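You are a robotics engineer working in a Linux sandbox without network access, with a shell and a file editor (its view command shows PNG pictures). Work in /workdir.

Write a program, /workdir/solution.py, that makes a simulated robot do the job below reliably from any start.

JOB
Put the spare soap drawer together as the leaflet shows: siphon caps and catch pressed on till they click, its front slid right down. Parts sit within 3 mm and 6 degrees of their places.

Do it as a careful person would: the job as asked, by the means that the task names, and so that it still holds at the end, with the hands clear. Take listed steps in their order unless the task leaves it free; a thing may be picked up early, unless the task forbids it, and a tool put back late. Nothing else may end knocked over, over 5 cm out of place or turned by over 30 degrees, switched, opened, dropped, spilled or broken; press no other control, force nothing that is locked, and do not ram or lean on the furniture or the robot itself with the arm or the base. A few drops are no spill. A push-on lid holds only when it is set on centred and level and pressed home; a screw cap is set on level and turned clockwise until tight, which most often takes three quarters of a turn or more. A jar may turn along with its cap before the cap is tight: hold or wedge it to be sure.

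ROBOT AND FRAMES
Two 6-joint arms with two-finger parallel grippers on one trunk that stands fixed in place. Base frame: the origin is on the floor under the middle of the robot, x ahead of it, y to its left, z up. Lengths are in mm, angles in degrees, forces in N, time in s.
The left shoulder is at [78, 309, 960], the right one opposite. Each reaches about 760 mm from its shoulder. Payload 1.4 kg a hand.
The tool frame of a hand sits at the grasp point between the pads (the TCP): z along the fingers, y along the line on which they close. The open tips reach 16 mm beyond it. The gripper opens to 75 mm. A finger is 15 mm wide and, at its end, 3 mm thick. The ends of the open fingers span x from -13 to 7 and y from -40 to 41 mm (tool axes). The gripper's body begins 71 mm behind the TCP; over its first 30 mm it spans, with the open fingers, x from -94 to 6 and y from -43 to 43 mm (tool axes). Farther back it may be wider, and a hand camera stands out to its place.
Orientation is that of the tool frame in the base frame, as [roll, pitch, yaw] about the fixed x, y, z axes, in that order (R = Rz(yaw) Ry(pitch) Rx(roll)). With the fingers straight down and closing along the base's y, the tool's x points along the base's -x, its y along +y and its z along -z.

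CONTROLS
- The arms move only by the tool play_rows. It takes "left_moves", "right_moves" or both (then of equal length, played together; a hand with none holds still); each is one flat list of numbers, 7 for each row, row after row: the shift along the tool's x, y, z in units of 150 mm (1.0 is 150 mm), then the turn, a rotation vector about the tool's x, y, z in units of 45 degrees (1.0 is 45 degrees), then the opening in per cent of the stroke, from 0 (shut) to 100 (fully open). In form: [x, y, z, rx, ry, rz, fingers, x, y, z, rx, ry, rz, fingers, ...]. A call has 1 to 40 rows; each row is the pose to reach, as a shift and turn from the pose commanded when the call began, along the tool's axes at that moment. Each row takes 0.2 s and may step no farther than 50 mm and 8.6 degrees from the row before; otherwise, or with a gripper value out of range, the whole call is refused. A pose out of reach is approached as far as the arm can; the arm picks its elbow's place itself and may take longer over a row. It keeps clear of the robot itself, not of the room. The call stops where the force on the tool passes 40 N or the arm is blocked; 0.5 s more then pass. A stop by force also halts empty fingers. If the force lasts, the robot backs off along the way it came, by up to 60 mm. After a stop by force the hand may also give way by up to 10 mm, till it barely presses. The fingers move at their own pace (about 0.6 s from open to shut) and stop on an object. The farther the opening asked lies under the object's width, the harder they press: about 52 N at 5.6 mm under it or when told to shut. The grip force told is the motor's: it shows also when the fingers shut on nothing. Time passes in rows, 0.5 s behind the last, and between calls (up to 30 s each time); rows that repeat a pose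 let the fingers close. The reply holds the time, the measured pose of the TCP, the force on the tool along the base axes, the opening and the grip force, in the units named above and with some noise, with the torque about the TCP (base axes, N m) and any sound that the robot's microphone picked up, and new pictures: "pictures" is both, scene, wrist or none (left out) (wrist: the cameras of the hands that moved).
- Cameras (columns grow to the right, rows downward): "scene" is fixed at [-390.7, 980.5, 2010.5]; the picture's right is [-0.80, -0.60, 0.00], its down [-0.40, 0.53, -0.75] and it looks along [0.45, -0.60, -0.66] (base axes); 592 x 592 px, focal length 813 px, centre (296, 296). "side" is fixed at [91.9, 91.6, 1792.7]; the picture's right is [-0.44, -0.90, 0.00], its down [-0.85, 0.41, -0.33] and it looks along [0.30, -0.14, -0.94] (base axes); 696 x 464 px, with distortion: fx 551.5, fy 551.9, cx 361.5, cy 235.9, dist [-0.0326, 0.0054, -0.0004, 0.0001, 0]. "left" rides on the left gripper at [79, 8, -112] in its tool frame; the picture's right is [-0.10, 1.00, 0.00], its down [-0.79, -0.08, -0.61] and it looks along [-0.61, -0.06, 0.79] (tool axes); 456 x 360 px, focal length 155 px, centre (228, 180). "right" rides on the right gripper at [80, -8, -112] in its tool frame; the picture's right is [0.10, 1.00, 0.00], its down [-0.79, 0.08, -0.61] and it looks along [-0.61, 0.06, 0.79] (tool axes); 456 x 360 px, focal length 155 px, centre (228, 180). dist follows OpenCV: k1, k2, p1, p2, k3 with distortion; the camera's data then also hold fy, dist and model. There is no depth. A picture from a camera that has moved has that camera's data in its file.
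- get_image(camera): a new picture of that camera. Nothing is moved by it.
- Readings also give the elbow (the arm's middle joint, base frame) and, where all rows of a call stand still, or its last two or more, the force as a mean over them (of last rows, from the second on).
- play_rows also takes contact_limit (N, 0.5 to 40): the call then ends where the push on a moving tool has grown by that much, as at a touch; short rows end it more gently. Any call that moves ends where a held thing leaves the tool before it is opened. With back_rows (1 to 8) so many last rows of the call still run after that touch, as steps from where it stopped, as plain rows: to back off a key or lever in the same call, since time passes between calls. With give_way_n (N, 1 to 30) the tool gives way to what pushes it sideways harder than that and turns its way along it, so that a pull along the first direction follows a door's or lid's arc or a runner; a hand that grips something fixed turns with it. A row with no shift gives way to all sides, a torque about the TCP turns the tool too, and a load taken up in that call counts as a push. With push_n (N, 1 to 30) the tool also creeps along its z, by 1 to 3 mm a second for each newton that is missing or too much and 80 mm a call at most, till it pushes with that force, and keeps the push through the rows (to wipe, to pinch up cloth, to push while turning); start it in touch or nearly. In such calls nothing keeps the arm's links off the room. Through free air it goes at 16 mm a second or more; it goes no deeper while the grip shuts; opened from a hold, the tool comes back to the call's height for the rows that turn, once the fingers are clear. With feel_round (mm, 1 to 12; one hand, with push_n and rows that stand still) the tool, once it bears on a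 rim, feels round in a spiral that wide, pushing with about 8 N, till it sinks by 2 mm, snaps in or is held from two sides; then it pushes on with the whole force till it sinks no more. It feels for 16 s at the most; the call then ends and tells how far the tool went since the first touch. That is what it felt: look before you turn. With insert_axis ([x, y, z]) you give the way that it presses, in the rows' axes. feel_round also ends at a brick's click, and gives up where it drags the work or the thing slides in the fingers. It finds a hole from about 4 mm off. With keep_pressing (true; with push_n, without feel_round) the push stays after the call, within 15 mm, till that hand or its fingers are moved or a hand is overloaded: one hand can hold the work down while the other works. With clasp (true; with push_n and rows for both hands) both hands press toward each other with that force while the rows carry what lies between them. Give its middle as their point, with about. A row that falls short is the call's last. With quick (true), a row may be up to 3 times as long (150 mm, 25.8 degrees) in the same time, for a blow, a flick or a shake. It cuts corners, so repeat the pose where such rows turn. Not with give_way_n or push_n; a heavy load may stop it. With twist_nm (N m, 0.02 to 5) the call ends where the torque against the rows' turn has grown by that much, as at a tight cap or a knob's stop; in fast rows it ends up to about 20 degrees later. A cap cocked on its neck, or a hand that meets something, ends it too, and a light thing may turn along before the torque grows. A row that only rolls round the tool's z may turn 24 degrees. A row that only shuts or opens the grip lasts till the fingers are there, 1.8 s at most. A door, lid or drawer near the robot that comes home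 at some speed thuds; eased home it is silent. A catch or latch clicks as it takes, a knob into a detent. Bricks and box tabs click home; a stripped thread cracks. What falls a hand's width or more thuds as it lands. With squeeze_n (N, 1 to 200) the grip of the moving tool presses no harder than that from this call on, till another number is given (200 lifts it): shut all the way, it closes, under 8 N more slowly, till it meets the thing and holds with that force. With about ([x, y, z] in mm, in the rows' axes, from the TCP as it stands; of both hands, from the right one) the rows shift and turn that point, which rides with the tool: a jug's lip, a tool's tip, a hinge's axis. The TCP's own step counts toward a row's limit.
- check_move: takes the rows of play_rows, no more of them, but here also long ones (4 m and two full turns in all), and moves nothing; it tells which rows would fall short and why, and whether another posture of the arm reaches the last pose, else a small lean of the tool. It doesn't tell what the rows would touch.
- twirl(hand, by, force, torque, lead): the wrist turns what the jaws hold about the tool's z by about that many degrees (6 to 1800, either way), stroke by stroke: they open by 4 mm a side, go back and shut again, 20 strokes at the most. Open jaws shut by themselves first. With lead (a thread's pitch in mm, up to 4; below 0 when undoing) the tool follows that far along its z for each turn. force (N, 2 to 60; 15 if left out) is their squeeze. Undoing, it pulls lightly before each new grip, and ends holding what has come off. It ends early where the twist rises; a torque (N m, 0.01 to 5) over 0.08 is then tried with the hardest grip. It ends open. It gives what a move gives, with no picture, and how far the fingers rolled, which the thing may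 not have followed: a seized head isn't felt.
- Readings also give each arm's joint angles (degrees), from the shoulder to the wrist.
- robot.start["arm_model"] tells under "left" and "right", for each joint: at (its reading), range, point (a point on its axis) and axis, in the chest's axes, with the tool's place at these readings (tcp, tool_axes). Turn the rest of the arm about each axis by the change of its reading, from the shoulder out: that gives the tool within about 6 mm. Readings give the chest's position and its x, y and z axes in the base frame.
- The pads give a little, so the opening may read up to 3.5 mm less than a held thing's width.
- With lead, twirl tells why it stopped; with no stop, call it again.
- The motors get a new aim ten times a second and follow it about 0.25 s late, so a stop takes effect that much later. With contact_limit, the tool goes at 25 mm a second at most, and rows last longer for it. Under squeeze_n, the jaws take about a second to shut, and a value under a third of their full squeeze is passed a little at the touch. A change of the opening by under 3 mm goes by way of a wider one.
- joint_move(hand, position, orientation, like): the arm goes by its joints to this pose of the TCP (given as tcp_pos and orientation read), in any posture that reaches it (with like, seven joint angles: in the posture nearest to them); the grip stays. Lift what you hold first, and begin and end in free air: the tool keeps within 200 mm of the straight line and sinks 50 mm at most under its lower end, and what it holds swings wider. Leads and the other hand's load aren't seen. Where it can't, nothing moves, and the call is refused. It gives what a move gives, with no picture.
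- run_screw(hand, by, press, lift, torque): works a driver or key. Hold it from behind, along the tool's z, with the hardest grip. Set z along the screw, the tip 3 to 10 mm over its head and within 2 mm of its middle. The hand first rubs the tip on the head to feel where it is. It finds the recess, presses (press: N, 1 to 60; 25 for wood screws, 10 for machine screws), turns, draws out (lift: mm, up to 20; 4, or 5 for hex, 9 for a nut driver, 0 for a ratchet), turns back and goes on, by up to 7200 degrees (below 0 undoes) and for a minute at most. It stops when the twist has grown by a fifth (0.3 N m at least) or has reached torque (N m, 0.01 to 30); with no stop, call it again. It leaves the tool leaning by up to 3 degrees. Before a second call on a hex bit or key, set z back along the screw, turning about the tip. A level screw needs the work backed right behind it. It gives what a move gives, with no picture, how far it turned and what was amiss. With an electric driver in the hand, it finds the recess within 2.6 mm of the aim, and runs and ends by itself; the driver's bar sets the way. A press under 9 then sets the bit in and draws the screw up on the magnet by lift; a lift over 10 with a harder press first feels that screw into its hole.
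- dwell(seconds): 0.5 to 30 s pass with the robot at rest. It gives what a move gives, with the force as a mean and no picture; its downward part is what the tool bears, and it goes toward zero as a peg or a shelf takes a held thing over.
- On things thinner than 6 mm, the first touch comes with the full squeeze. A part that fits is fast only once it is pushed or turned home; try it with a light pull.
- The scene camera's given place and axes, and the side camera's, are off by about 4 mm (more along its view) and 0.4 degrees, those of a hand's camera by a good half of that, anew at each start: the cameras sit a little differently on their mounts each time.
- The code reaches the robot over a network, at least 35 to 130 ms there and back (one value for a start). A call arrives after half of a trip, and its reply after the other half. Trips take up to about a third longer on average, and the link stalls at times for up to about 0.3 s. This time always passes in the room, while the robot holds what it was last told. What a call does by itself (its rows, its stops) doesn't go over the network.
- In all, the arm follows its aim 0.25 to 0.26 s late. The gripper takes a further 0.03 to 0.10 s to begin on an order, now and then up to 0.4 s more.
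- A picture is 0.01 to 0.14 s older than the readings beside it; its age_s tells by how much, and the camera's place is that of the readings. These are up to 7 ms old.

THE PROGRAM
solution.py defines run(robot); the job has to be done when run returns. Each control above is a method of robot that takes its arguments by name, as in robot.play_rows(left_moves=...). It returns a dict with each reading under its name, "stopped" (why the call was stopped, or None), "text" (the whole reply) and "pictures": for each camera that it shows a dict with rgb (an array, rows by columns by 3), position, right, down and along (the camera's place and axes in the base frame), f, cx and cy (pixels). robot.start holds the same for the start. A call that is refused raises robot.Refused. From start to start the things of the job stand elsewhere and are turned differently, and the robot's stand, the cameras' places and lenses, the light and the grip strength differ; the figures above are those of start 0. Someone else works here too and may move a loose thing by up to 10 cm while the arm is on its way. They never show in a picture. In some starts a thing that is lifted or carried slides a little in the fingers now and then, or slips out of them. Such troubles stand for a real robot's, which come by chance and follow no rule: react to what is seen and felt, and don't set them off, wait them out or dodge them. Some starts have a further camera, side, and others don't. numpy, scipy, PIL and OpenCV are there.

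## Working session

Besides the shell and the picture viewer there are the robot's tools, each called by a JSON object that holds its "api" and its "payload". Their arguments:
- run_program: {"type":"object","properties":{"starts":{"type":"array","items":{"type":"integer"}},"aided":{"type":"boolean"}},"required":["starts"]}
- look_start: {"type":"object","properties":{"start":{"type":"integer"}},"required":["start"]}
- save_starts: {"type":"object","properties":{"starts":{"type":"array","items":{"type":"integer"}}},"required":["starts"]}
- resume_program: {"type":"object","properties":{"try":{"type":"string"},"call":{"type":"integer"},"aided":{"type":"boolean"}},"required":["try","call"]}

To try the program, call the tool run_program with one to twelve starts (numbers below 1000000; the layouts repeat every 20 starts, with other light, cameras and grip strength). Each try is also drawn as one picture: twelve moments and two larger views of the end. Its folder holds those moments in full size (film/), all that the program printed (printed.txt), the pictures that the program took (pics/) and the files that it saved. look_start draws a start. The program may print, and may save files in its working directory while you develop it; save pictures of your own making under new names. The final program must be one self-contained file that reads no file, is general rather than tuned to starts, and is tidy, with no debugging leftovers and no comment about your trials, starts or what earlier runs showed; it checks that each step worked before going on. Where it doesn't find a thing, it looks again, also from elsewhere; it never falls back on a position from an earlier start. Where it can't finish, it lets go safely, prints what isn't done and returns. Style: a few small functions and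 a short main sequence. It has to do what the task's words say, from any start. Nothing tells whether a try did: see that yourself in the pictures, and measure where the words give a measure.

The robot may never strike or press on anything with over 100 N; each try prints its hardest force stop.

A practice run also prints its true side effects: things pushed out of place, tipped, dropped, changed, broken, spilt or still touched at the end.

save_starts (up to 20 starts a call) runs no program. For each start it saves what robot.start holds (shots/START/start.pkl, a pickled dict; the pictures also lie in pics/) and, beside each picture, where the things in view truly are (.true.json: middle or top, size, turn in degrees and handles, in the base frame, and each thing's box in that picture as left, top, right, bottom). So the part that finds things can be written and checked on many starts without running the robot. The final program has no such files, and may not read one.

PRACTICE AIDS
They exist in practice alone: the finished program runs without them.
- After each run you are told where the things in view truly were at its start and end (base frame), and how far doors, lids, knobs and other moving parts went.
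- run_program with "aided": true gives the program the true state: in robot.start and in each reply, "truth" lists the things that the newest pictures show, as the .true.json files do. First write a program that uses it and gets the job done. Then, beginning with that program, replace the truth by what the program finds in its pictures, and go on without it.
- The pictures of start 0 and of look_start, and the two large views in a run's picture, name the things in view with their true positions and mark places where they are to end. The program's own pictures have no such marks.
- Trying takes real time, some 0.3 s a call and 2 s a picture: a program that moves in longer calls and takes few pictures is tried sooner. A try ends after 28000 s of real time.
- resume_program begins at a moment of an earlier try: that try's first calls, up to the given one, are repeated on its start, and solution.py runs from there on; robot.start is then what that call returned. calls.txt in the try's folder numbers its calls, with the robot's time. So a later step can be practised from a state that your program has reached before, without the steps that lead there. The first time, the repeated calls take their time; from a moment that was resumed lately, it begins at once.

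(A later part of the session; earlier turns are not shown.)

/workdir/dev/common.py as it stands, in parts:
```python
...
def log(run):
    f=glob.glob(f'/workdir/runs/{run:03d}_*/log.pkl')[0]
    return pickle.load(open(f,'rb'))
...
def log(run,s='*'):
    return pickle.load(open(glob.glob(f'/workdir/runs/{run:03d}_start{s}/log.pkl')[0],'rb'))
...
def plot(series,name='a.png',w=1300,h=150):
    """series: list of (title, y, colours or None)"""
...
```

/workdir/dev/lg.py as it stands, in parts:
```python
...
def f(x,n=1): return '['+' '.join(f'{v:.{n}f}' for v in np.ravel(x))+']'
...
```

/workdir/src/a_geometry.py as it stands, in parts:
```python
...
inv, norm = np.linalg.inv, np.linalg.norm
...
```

```bash
cd /workdir/dev; cat > t45.py <<'E'
from h import *
from lg import f
for s in (23,36):
    L=log(12,s)
    for i,e in enumerate(L):
        if e['kind'] in('find','refit') and e.get('pT') is not None and 'cap' in e['part'] and e['pT'][2,3]<745:
            B=e['poses'][0][1];print(s,i,e['kind'],e['part'],f((inv(B)@e['pT'])[:3,3]),round(np.degrees(np.arccos(min(1,e['pT'][2,2]))),1))
E
python t45.py; python vw.py 12 2 360 2 23:11 36:11 23:46 23:62
```

```text
23 9 find green cap [6.4 -199.9 -0.0] 0.0
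23 10 find blue cap [70.4 -200.3 -0.0] 0.0
23 20 refit green cap [6.9 -200.1 0.0] 0.1
23 29 refit green cap [5.4 -200.0 0.0] 0.1
23 46 find green cap [29.7 69.4 -10.0] 0.0
23 52 refit green cap [29.1 67.9 -10.0] 0.0
23 62 refit green cap [29.3 67.4 -10.0] 0.0
23 83 find green cap [6.1 -199.6 0.0] 0.0
23 90 refit green cap [5.5 -200.0 0.0] 0.1
23 101 refit green cap [5.4 -199.7 0.0] 0.1
23 161 refit green cap [36.6 60.0 7.0] 0.3
23 169 refit blue cap [69.9 -200.1 -0.0] 0.0
23 179 refit blue cap [70.0 -199.9 -0.0] 0.0
23 234 refit blue cap [36.1 -25.3 7.2] 0.4
36 9 find green cap [6.6 -197.1 -7.3] 3.9
36 10 find blue cap [72.3 -200.2 -10.0] 0.0
36 19 refit green cap [7.7 -199.8 -6.4] 2.9
36 29 refit green cap [8.4 -200.3 -5.8] 2.6
36 95 refit green cap [36.8 60.1 6.6] 0.4
36 104 refit blue cap [75.5 -197.3 -10.0] 0.0
36 113 refit blue cap [75.5 -197.1 -10.0] 0.0
36 129 find blue cap [71.4 -200.4 -0.0] 0.0
36 135 refit blue cap [70.7 -200.3 -0.0] 0.1
36 145 refit blue cap [71.0 -200.3 -0.0] 0.0
36 203 refit blue cap [36.5 -25.7 7.1] 0.3
```

View /workdir/v/a.png

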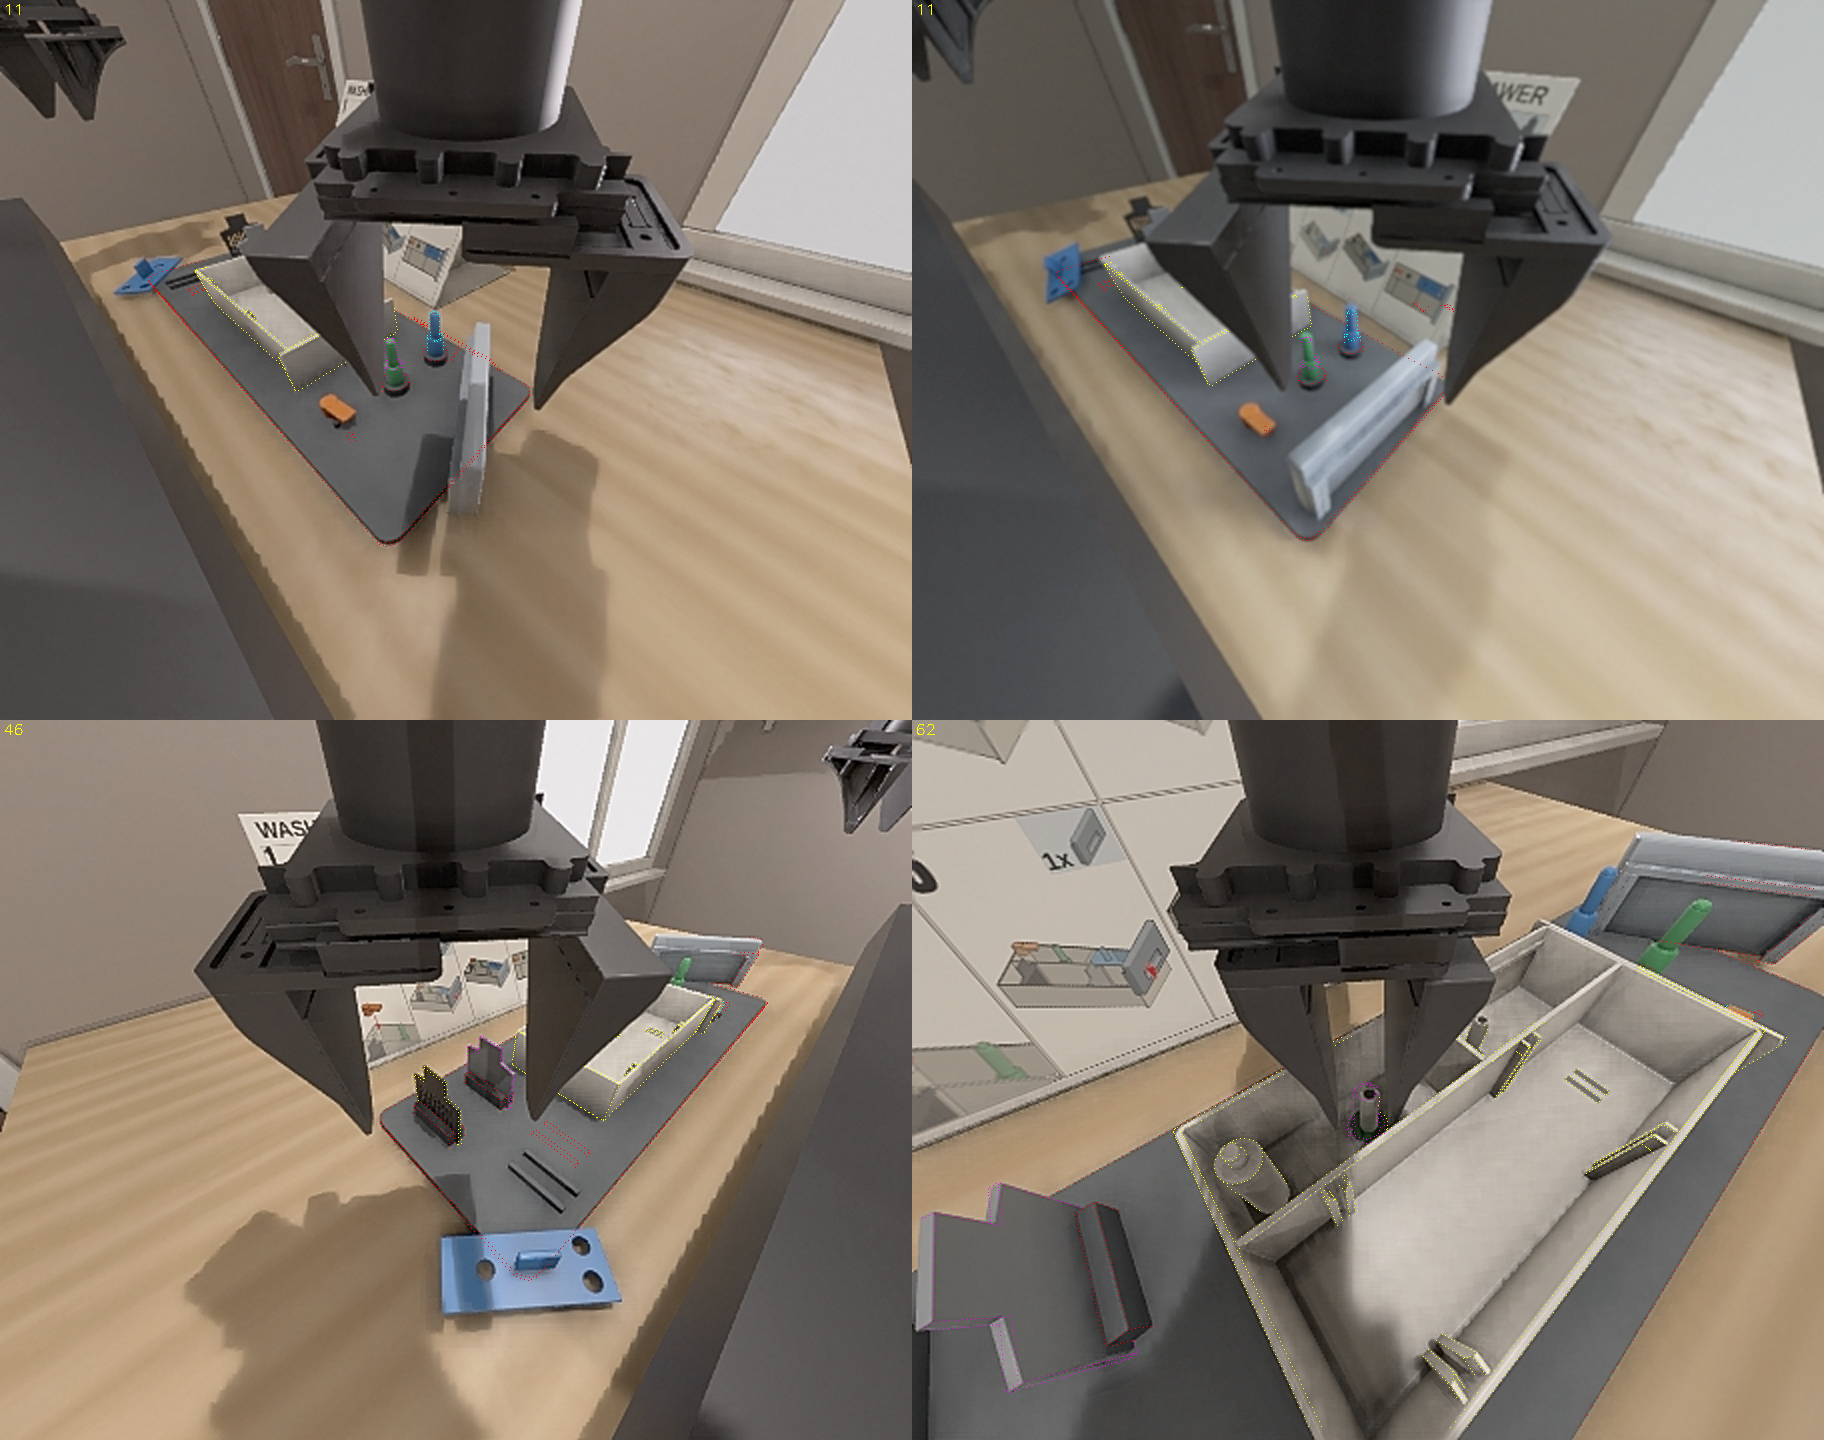

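```bash
cd /workdir/dev; python lg.py 12 23 2 15 37 | cut -c1-150; python vw.py 12 5 110 3 23:20,29,101
```

```text
== start 23 t 410 cpu 108

#15 green l5:
  16 c10 [438.7 210.4 930.2] F[-3 2 -1] w23.9 
  17 c11 [341.7 -128.4 847.2] F[-0 1 0] w23.9 
  18 c12 [343.6 -131.5 844.0] F[-1 2 1] w23.9  L19[0.2 0.9][14.4 10.7 -5.8] r20:0.87
  21 c14 [346.2 -128.4 816.9] F[3 -2 0] w23.9 
  22 c15 [342.5 -128.5 814.4] F[1 -1 -1] w23.9 
  23 c16 [343.4 -130.6 812.1] F[1 0 0] w23.9 
  24 c17 [343.6 -131.2 806.8] F[2 -3 1] w23.9 
  25 c18 [343.3 -130.1 800.9] F[-0 -1 0] w23.9 
  26 c19 [341.8 -128.0 792.1] F[-3 4 0] w23.9 
  27 c20 [342.4 -128.6 790.2] F[-1 2 0] w23.9  L28[0.7 0.9][5.2 -1.4 3.8] r29:0.88
  30 c22 [342.9 -129.3 785.8] F[1 -0 -0] w23.9 
  31 c23 [339.1 -127.1 777.9] F[3 -3 -0] w23.9 
  32 c24 [341.2 -129.6 779.0] F[3 -4 -0] w23.9 
  33 c25 [340.8 -129.3 778.9] F[-0 0 -0] w17.6  w17.6 TROUBLE35 the fingers missed it
  36 c26 [340.7 -128.9 778.5] F[-1 1 0] w17.6 
  37 c27 [340.9 -128.8 778.5] F[0 0 0] w30.6 
```

View /workdir/v/a.png

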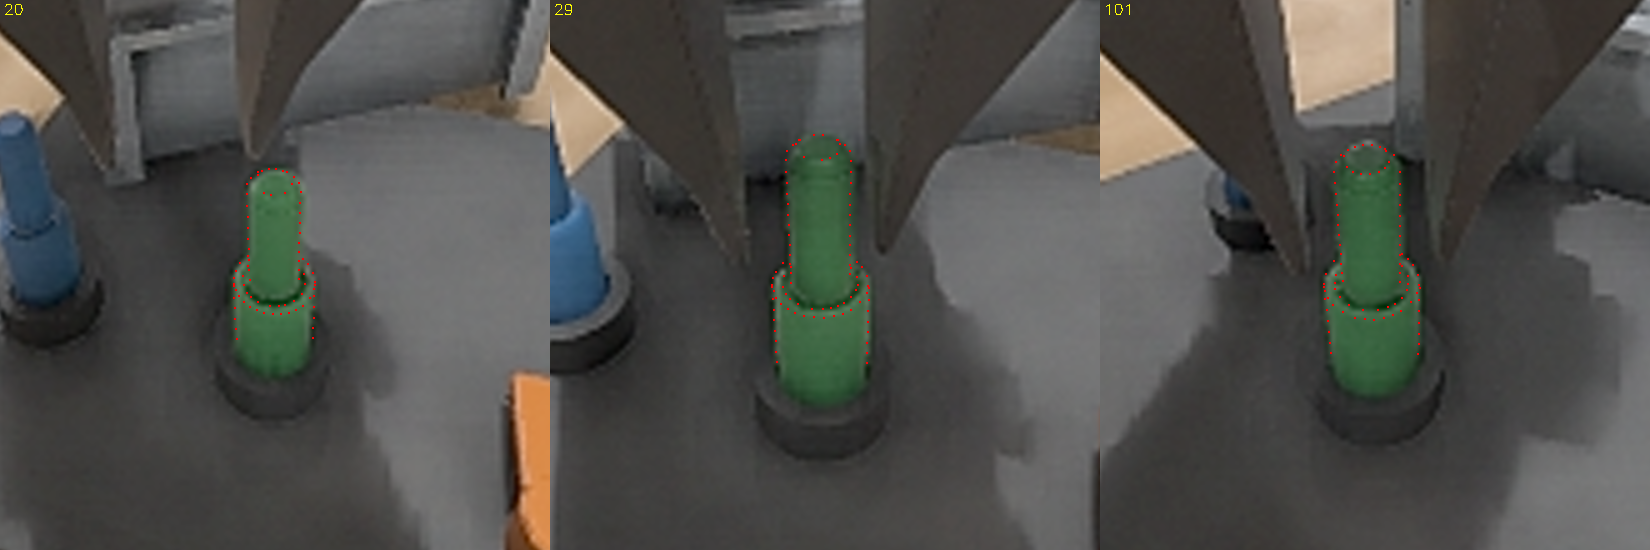

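```bash
cd /workdir/dev; cat > t46.py <<'E'
from h import *
from lg import f
L=log(12,23);P=[e for e in L[15:37] if e['kind']=='play']
for a,b in zip(P,P[1:]): print(b['call'],'daim',f(b['joints']+b['lag']-a['joints']-a['lag'],2),'dq',f(b['joints']-a['joints'],2),'lag',f(b['lag'],2))
ser=[]
for j in range(6):
    y=[];c=[]
    for run,s in ((12,23),(12,36),(10,5)):
        P=[e for e in log(run,s) if e['kind']=='play'][:260]
        for a,b in zip(P,P[1:]):
            if a['side']==b['side'] and abs(b['force']).max()<5:
                d=b['joints'][j]-a['joints'][j];y.append(np.clip(b['lag'][j],-2,2));c.append((255,0,0) if d>.06 else (0,0,255) if d<-.06 else (170,170,170))
        y+=[0]*5;c+=[(0,255,0)]*5
    ser.append((f'j{j+1}',y,c))
plot(ser,h=170,w=1500)
E
python t46.py
```

```text
11 daim [43.19 28.06 -25.42 -7.47 -0.60 0.13] dq [43.11 28.27 -26.13 -7.11 -0.59 0.19] lag [-0.06 0.51 -0.19 -0.31 -0.21 -0.41]
12 daim [-0.00 0.37 1.01 -1.38 -0.00 -0.00] dq [0.01 0.25 0.41 -1.47 -0.03 -0.05] lag [-0.07 0.63 0.40 -0.22 -0.18 -0.37]
14 daim [1.42 -0.76 3.72 -5.79 -1.64 2.73] dq [1.09 0.18 3.47 -5.55 -1.54 2.20] lag [0.26 -0.32 0.65 -0.46 -0.28 0.17]
15 daim [0.18 -0.23 0.44 -0.30 -0.20 0.12] dq [0.24 0.02 0.50 -0.19 -0.32 0.12] lag [0.20 -0.56 0.59 -0.57 -0.16 0.17]
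16 daim [0.02 0.47 1.07 -1.86 0.03 0.04] dq [0.06 0.11 0.44 -1.16 0.08 0.07] lag [0.16 -0.21 1.23 -1.27 -0.21 0.13]
17 daim [-0.02 0.53 0.90 -1.31 -0.03 -0.01] dq [0.01 0.14 1.05 -1.59 -0.03 0.02] lag [0.12 0.17 1.07 -0.99 -0.21 0.09]
18 daim [-0.03 0.74 0.45 -0.80 -0.01 -0.03] dq [-0.04 0.03 1.40 -1.63 -0.03 -0.03] lag [0.13 0.88 0.12 -0.15 -0.19 0.09]
19 daim [-0.00 0.84 -0.46 0.15 0.01 -0.01] dq [0.04 1.09 -0.14 0.04 0.09 0.00] lag [0.09 0.63 -0.20 -0.05 -0.26 0.08]
20 daim [-0.03 0.31 -0.19 -0.28 -0.05 -0.01] dq [-0.02 0.36 -0.21 -0.15 0.03 0.08] lag [0.07 0.58 -0.18 -0.18 -0.34 -0.01]
22 daim [0.33 -1.04 2.52 -2.56 0.68 0.43] dq [0.10 -0.04 1.41 -1.88 0.06 0.01] lag [0.31 -0.42 0.93 -0.86 0.28 0.41]
23 daim [0.27 -0.79 1.61 -1.54 0.64 0.42] dq [0.43 -0.02 1.96 -1.82 0.80 0.67] lag [0.15 -1.18 0.58 -0.59 0.12 0.15]
24 daim [-0.03 -0.21 0.53 -1.12 0.09 -0.05] dq [-0.05 -0.47 0.83 -1.56 0.01 -0.01] lag [0.17 -0.93 0.28 -0.15 0.21 0.11]
25 daim [0.00 0.00 0.00 0.00 0.00 0.00] dq [0.02 -0.01 0.02 0.09 0.02 0.02] lag [0.14 -0.91 0.26 -0.24 0.19 0.09]
26 daim [-0.14 0.91 -0.26 0.24 -0.19 -0.09] dq [-0.02 -0.02 0.14 -0.12 -0.01 -0.02] lag [0.02 0.02 -0.14 0.12 0.01 0.02]
```

View /workdir/v/a.png

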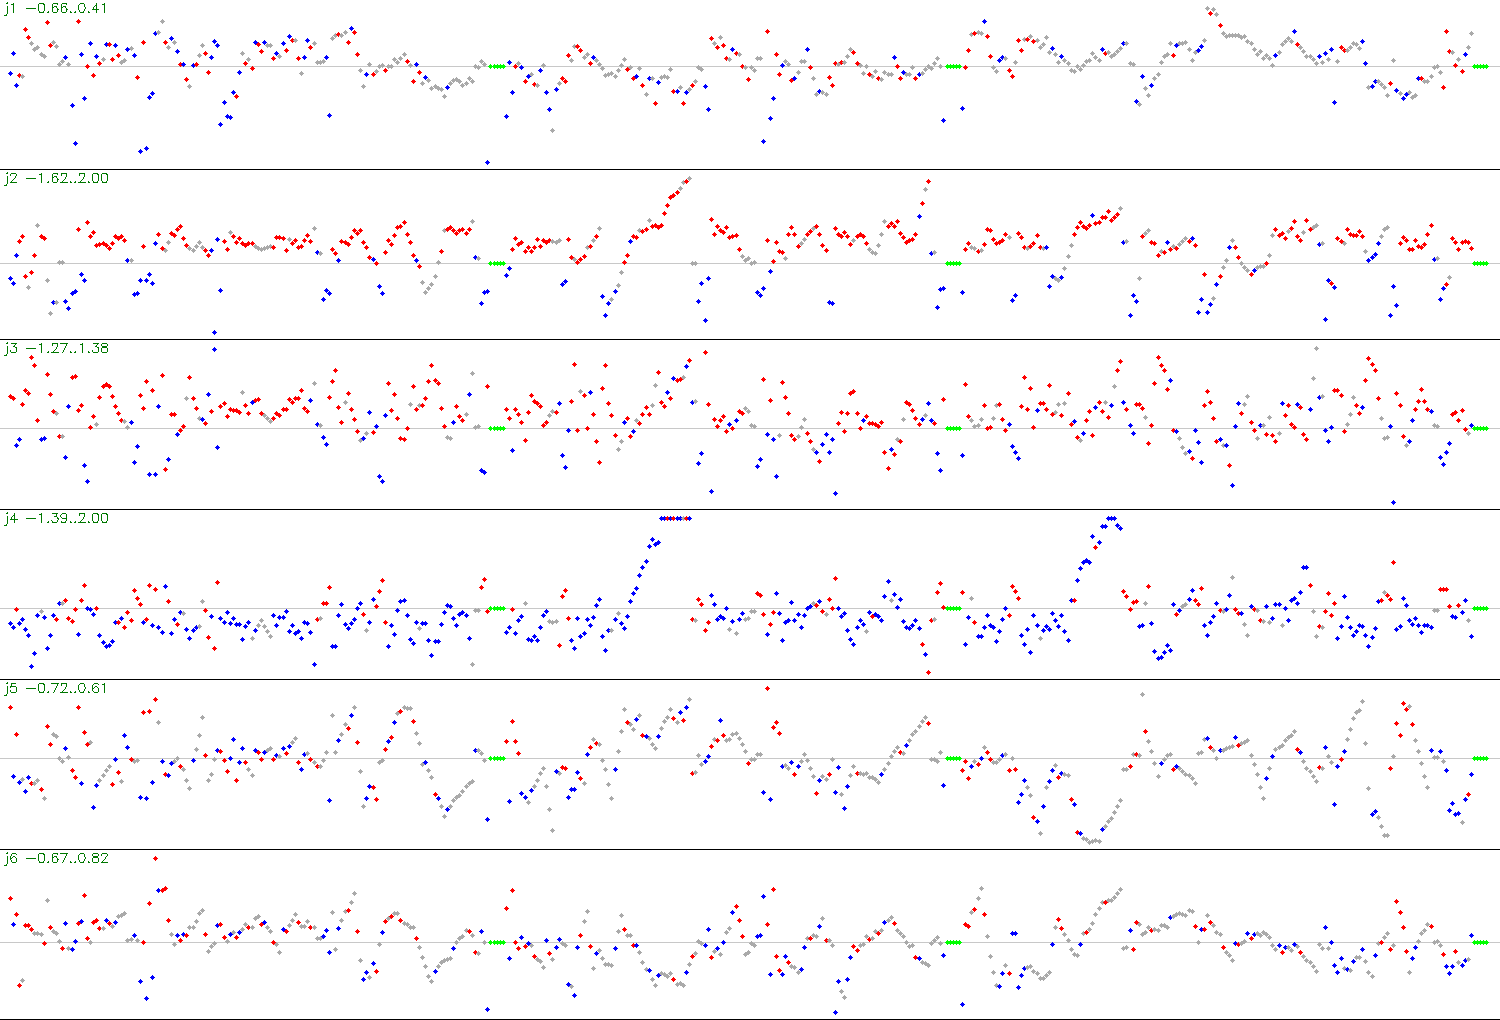

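```bash
cd /workdir; ls; wc -l src/*.py; cat dev/mk.sh; cat src/a_geometry.py src/b_models.py
```

```text
__pycache__
dev
pics
runs
shots
solution.py
src
src_old
start0
v
  118 src/a_geometry.py
  120 src/b_models.py
  174 src/c_vision.py
  176 src/c_zfind.py
   35 src/d_chain.py
  161 src/e_arm.py
  102 src/f_plan.py
  229 src/g_steps.py
 1115 total
#!/bin/bash
# development build; with "final" the tidy one
cd /workdir
if [ "$1" = final ]; then cat src/[a-g]_*.py | grep -v '#DEV' > solution.py
else cat src/[a-g]_*.py dev/pre.py "$@" > solution.py; fi
python -m py_compile solution.py
"""Puts the spare soap drawer together.

The hand cameras match solid models of the work to their pictures. That tells where the parts are,
how a part sits in the fingers, and how far each arm truly is from where its motors read it.
Lengths are in mm, angles in degrees, poses are 4 x 4 matrices in the base frame.
"""
import functools
import itertools
from collections import namedtuple

import cv2
import numpy as np
from scipy.linalg import block_diag
from scipy.ndimage import gaussian_filter1d
from scipy.spatial import ConvexHull
from scipy.spatial.distance import cdist
from scipy.spatial.transform import Rotation

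inv, norm = np.linalg.inv, np.linalg.norm
rng = np.random.default_rng(0)


# ---------------------------------------------------------------- geometry

def pose(position=(0, 0, 0), turn=(0, 0, 0)):
    """Pose from a position and a rotation vector, or a stack of poses from stacks of them."""
    position, turn = np.broadcast_arrays(position, turn)
    T = np.zeros(turn.shape[:-1] + (4, 4))
    T[..., :3, :3] = Rotation.from_rotvec(np.array(turn, float), degrees=True).as_matrix()
    T[..., :3, 3], T[..., 3, 3] = position, 1
    return T


def turn_of(T):
    return Rotation.from_matrix(T[..., :3, :3]).as_rotvec(degrees=True)


def apply(T, points):
    return np.asarray(points, float) @ T[:3, :3].T + T[:3, 3]


def raised(T, height):
    return pose((0, 0, height)) @ T


def nudged(T, step):
    """T shifted by step[:3] and turned about its own origin by step[3:], in outer axes."""
    return pose(T[:3, 3] + step[:3], step[3:]) @ pose(-T[:3, 3]) @ T


def change(T0, T1):
    """The step that nudges T0 into T1."""
    return np.concatenate([(T1 - T0)[..., :3, 3], turn_of(T1 @ inv(T0))], -1)


def nudge_of(T, point):
    """Matrix that turns a small move of T in its own axes into a nudge of a point that rides with it."""
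    M = block_diag(T[:3, :3], T[:3, :3])
    M[:3, 3:] = np.radians(np.cross(T[:3, :3].T, point - T[:3, 3]).T)
    return M


def doubt(*spreads):
    """Covariance from standard deviations."""
    return np.diag(np.square(spreads, dtype=float))


class Solid:
    """Convex piece of a model. The sides of a rounded one count as one face."""

    def __init__(self, corners, colour, rounded=False, lit=0):
        self.corners = np.array(corners, float)
        hull = ConvexHull(self.corners)
        self.planes, face = np.unique(hull.equations.round(4) + 0.0, axis=0, return_inverse=True)
        self.faces = np.array([hash((rounded and abs(p[2]) < 0.9) or tuple(p)) ^ hash(colour) for p in self.planes])
        self.faces[rounded & (abs(self.planes[:, 2]) < 0.9)] ^= hash(tuple(self.corners.flat))
        self.colours = np.array(colour) + lit * (self.planes[:, 2:3] > 0.3)
        self.edges = np.array([[*np.delete(hull.simplices[i], k), face[i], face[j]]
                               for i, others in enumerate(hull.neighbors)
                               for k, j in enumerate(others) if face[i] < face[j]])


def box(xs, ys, zs, colour, lit=0):
    return Solid(list(itertools.product(xs, ys, zs)), colour, lit=lit)


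def rod(x, y, radius, zs, colour, bevel=0):
    rings = (radius, zs[0]), (radius, zs[1] - bevel), (radius - bevel, zs[1])
    return Solid([(x + r * np.cos(a), y + r * np.sin(a), z) for a in np.arange(16) * np.pi / 8 for r, z in rings],
                 colour, True)


def slab(half_x, half_y, radius, zs, colour):
    """Flat piece with round corners."""
    return Solid([(i * (half_x - radius * (1 - np.cos(a))), j * (half_y - radius * (1 - np.sin(a))), z)
                  for i in (-1, 1) for j in (-1, 1) for a in np.linspace(0, np.pi / 2, 5) for z in zs], colour, True)


class Body:
    """Solids that move as one, with their pose T (None while it is unknown)."""

    def __init__(self, solids, T=None):
        self.solids, self.T = solids, T
        self.corners = np.concatenate([solid.corners for solid in solids])
        self.planes = np.concatenate([solid.planes for solid in solids])
        self.first_planes = np.cumsum([0] + [len(solid.planes) for solid in solids[:-1]])

    def clearance(self, points):
        """How far each point is from the body at least; below 0 inside."""
        planes = self.planes @ inv(self.T)
        return np.maximum.reduceat(planes[:, :3] @ points.T + planes[:, 3:], self.first_planes).min(0)


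def wire(solids, spacing):
    """Points along the edges of solids."""
    ends = np.concatenate([solid.corners[solid.edges[:, :2]] for solid in solids])
    points = np.concatenate([np.linspace(a, b, int(norm(b - a) / spacing) + 2) for a, b in ends])
    return np.unique(points.round(1), axis=0)

# ---------------------------------------------------------------- models

WOOD, WHITE, SLATE, BLACK = (180, 160, 126), (165, 165, 157), (85, 90, 92), (40, 40, 40)
GREEN, BLUE, ORANGE, SILVER = (60, 115, 73), (52, 95, 138), (220, 150, 104), (135, 143, 147)
GREYS = [SLATE, SILVER, BLACK]
PALETTE = [WOOD, GREEN, BLUE, ORANGE] + GREYS


def board_solids():
    """The work board with its holders. Its origin is the middle of its top."""
    solids = [slab(110, 320, 15, (-7.4, 0), SLATE)] + [rod(x, -200, 15.2, (-1, 12.7), SLATE) for x in (5, 70)]
    solids += [box((20.4, 79.6), (y + s * 1.85, y + s * 10), (-1, 18), SLATE) for y in (200, 275) for s in (-1, 1)]
    solids += [rod(-70, -222, 2.5, (-1, 14), SLATE)]
    return solids + [box((-76.5, -24), (y - 2.7, y + 2.7), (-1, 4.6), SLATE) for y in (189.5, 207.7)]


def drawer_solids():
    """The bare drawer, its front toward -y."""
    wide, long, high = (-64.7, 64.7), (-120, 139.7), (2.7, 55.9)
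    walls = [((-64.7, -62.25), long), ((62.25, 64.7), long), ((8.7, 11.35), long), (wide, (-120, -117.5)),
             (wide, (137.2, 139.7)), ((10, 64.7), (8.6, 11.25)), ((-74, 74), (-123.1, -120.3))]
    solids = [box(xs, ys, high, WHITE, 30) for xs, ys in walls] + [box(wide, long, (2.7, 5.3), WHITE)]
    solids += [rod(36.8, 123.9, 9.15, (4, 55.6), WHITE), rod(36.8, 123.9, 3.55, (55, 64.5), WHITE)]
    for y, colour in ((60, GREEN), (-25, BLUE)):
        solids += [rod(36.7, y, 5, (4, 41.2), WHITE), rod(36.7, y, 2.45, (40, 41.25), BLACK),
                   rod(36.7, y, 11.1, (4, 7.9), colour)]
    for y, s, xs in itertools.product((-20, 100), (-1, 1), ((-63, -57), (3.5, 10))):
        funnel = [(x, y + s * a, z) for x in xs for a, z in ((2.25, 47.6), (5.5, 47.6), (3.9, 54.4), (5.2, 54.4))]
        solids += [box(xs, (y + s * 2.25, y + s * 5.5), (4, 47.6), WHITE), Solid(funnel, WHITE, lit=30)]
    return solids + [box((-38, -15), (y - 2.4, y + 2.4), (4, 5.4), SLATE) for y in (-74.8, -65.2)]


def finger_solids(width, mirror):
    """The fingers at an opening, in the tool frame."""
    solids = []
    for s in (-1, 1):
        knee_back, base_back = (11.05, 22) if s == mirror else (9.95, 22.4)
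        tip = [(-5.4, 0.16, 16), (5.7, 0.16, 16), (5.7, 2.7, 16), (-5.4, 2.7, 16)]
        knee = [(-21.2, 0.1, -3.3), (0.55, 0.1, -3.3), (0.55, knee_back, -3.3), (-21.2, 2.1, -3.3)]
        base = [(-70, 5.1, -52), (8, 2.75, -52), (8, base_back, -52), (-70, 7.1, -52)]
        solids += [Solid([(x, s * (width / 2 + y), z) for x, y, z in end + knee], BLACK) for end in (tip, base)]
    for solid in solids:
        solid.faces[:] = 1
    return solids


PALM = [box((-94, 10), (-72, 72), (-200, -48), BLACK)]


@functools.cache
def hand_points(width):
    """Points on the hand and its camera in the tool frame, and the room that each one needs."""
    fingers = wire(finger_solids(width, 1), 4)
    body = wire([box((-94, 8), (-50, 50), (-180, -71), BLACK), box((8, 100), (-28, 28), (-140, -92), BLACK),
                 box((-75, 8), (-width / 2 - 23, width / 2 + 23), (-71, -52), BLACK)], 10)
    points = np.r_[fingers, body]
    return points, np.interp(-points[:, 2], (-16, 60), (1.8, 6))


def cap_solids(colour):
    return [rod(0, 0, 9.6, (0, 37.5), colour), rod(0, 0, 7.5, (36, 37.55), BLACK), rod(0, 0, 5.75, (36, 69.7), colour, 1.7)]


def catch_solids():
    return [rod(0, 0, 9.1, (0, 18), ORANGE), box((0, 31.5), (-7.9, 7.9), (13.9, 17.9), ORANGE)]


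def plate_solids(colour):
    return [box((-34.4, 34.4), (-1.5, 1.5), (0, 53.7), colour), box((-15.9, 15.9), (-1.5, 1.5), (50, 74.3), colour)]


def cover_solids():
    holes = [rod(x, y, 6.7, (4, 4.85), SLATE) for x, y in ((-29.3, 0), (46, 12), (46, -12))]
    return [box((-61.8, 61.8), (-24.55, 24.55), (3, 4.8), BLUE), box((-7.2, 25.4), (-2.45, 2.45), (4, 28), BLUE)] + holes


def front_solids():
    panel = Solid([(x, y, z) for a, b in ((0, 3), (0.9, 0.9), (3, 0)) for x in (a - 3.7, 12 - a)
                   for y in (a - 81.4, 81.4 - a) for z in (b, 78.8 - b)], SLATE, lit=75)
    panel.faces[:] = abs(panel.planes[:, 1]) > 0.9
    panel.faces += 7
    rails = [box((-11.4, -3), (s * 67.8, s * 80.6), (0, 60.4), SLATE) for s in (-1, 1)]
    return [panel, *rails, box((-11.4, -3), (-80.6, 80.6), (55.6, 60.4), SLATE),
            box((10, 12.05), (-45, 45), (15.5, 36.9), SLATE)]


Grasp = namedtuple("Grasp", "T width cost")


class Part(Body):
    """A loose part, its origin in the middle of its foot.

    seat: its place in the drawer's frame; stroke: from how far above that it slides in;
    grips: (point, direction in which the fingers close, width); twins: in how many turns it looks the same."""

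    def __init__(self, name, solids, colour, seat, stroke, grips, twins=1, clicks=False, holder=None):
        super().__init__(solids)
        self.name, self.colour, self.seat, self.stroke, self.clicks = name, colour, seat, stroke, clicks
        self.holder, self.seated, self.failed = holder, False, []
        self.twins = pose(turn=np.outer(np.arange(twins) * 360 / twins, (0, 0, 1)))
        self.grasps = [Grasp(pose(point, (0, 0, yaw - 90 + flip)) @ pose(turn=(0, pitch, 0)) @ pose((4.2 - 0.3 * z, 0, -z)),
                             width, rank + z / 5)
                       for rank, (point, yaw, width) in enumerate(grips) for flip in (0, 180)[:1 + (twins % 2)]
                       for pitch in range(0, 360, 8) for z in (4, 8, 12)]


def make_parts():
    """The parts in the order of the leaflet."""
    stem, tab, forward = [((0, 0, 58), 90, 11.5)], [((0, 0, 67), 90, 3)], (0, 0, -90)
    return [
        Part("green cap", cap_solids(GREEN), GREEN, pose((36.7, 60, 7)), 35, stem, 24, True),
        Part("blue cap", cap_solids(BLUE), BLUE, pose((36.7, -25, 7)), 35, stem, 24, True),
        Part("cover", cover_solids(), BLUE, pose((36.75, -54.35, 46), forward), 30,
             [((9, 0, 20), 90, 4.9), ((9.1, 0, 20), 0, 32.6)]),
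        Part("comb", plate_solids(BLACK), BLACK, pose((-26.8, 100, 4.2)), 51, tab, 2, holder=pose((50, 275, 0))),
        Part("flap", plate_solids(SLATE), SLATE, pose((-26.8, -20, 4.2)), 51, tab, 2, holder=pose((50, 200, 0))),
        Part("catch", catch_solids(), ORANGE, pose((36.8, 123.9, 55.6), forward), 9,
             [((0, 0, 14.5), 90, 18.2), ((11.2, 0, 14.5), 0, 40.6)], clicks=True),
        Part("front", front_solids(), SILVER, pose((0, -128.3, 0.3), forward), 56, [((4.15, 0, 73), 0, 15.8)])]
```

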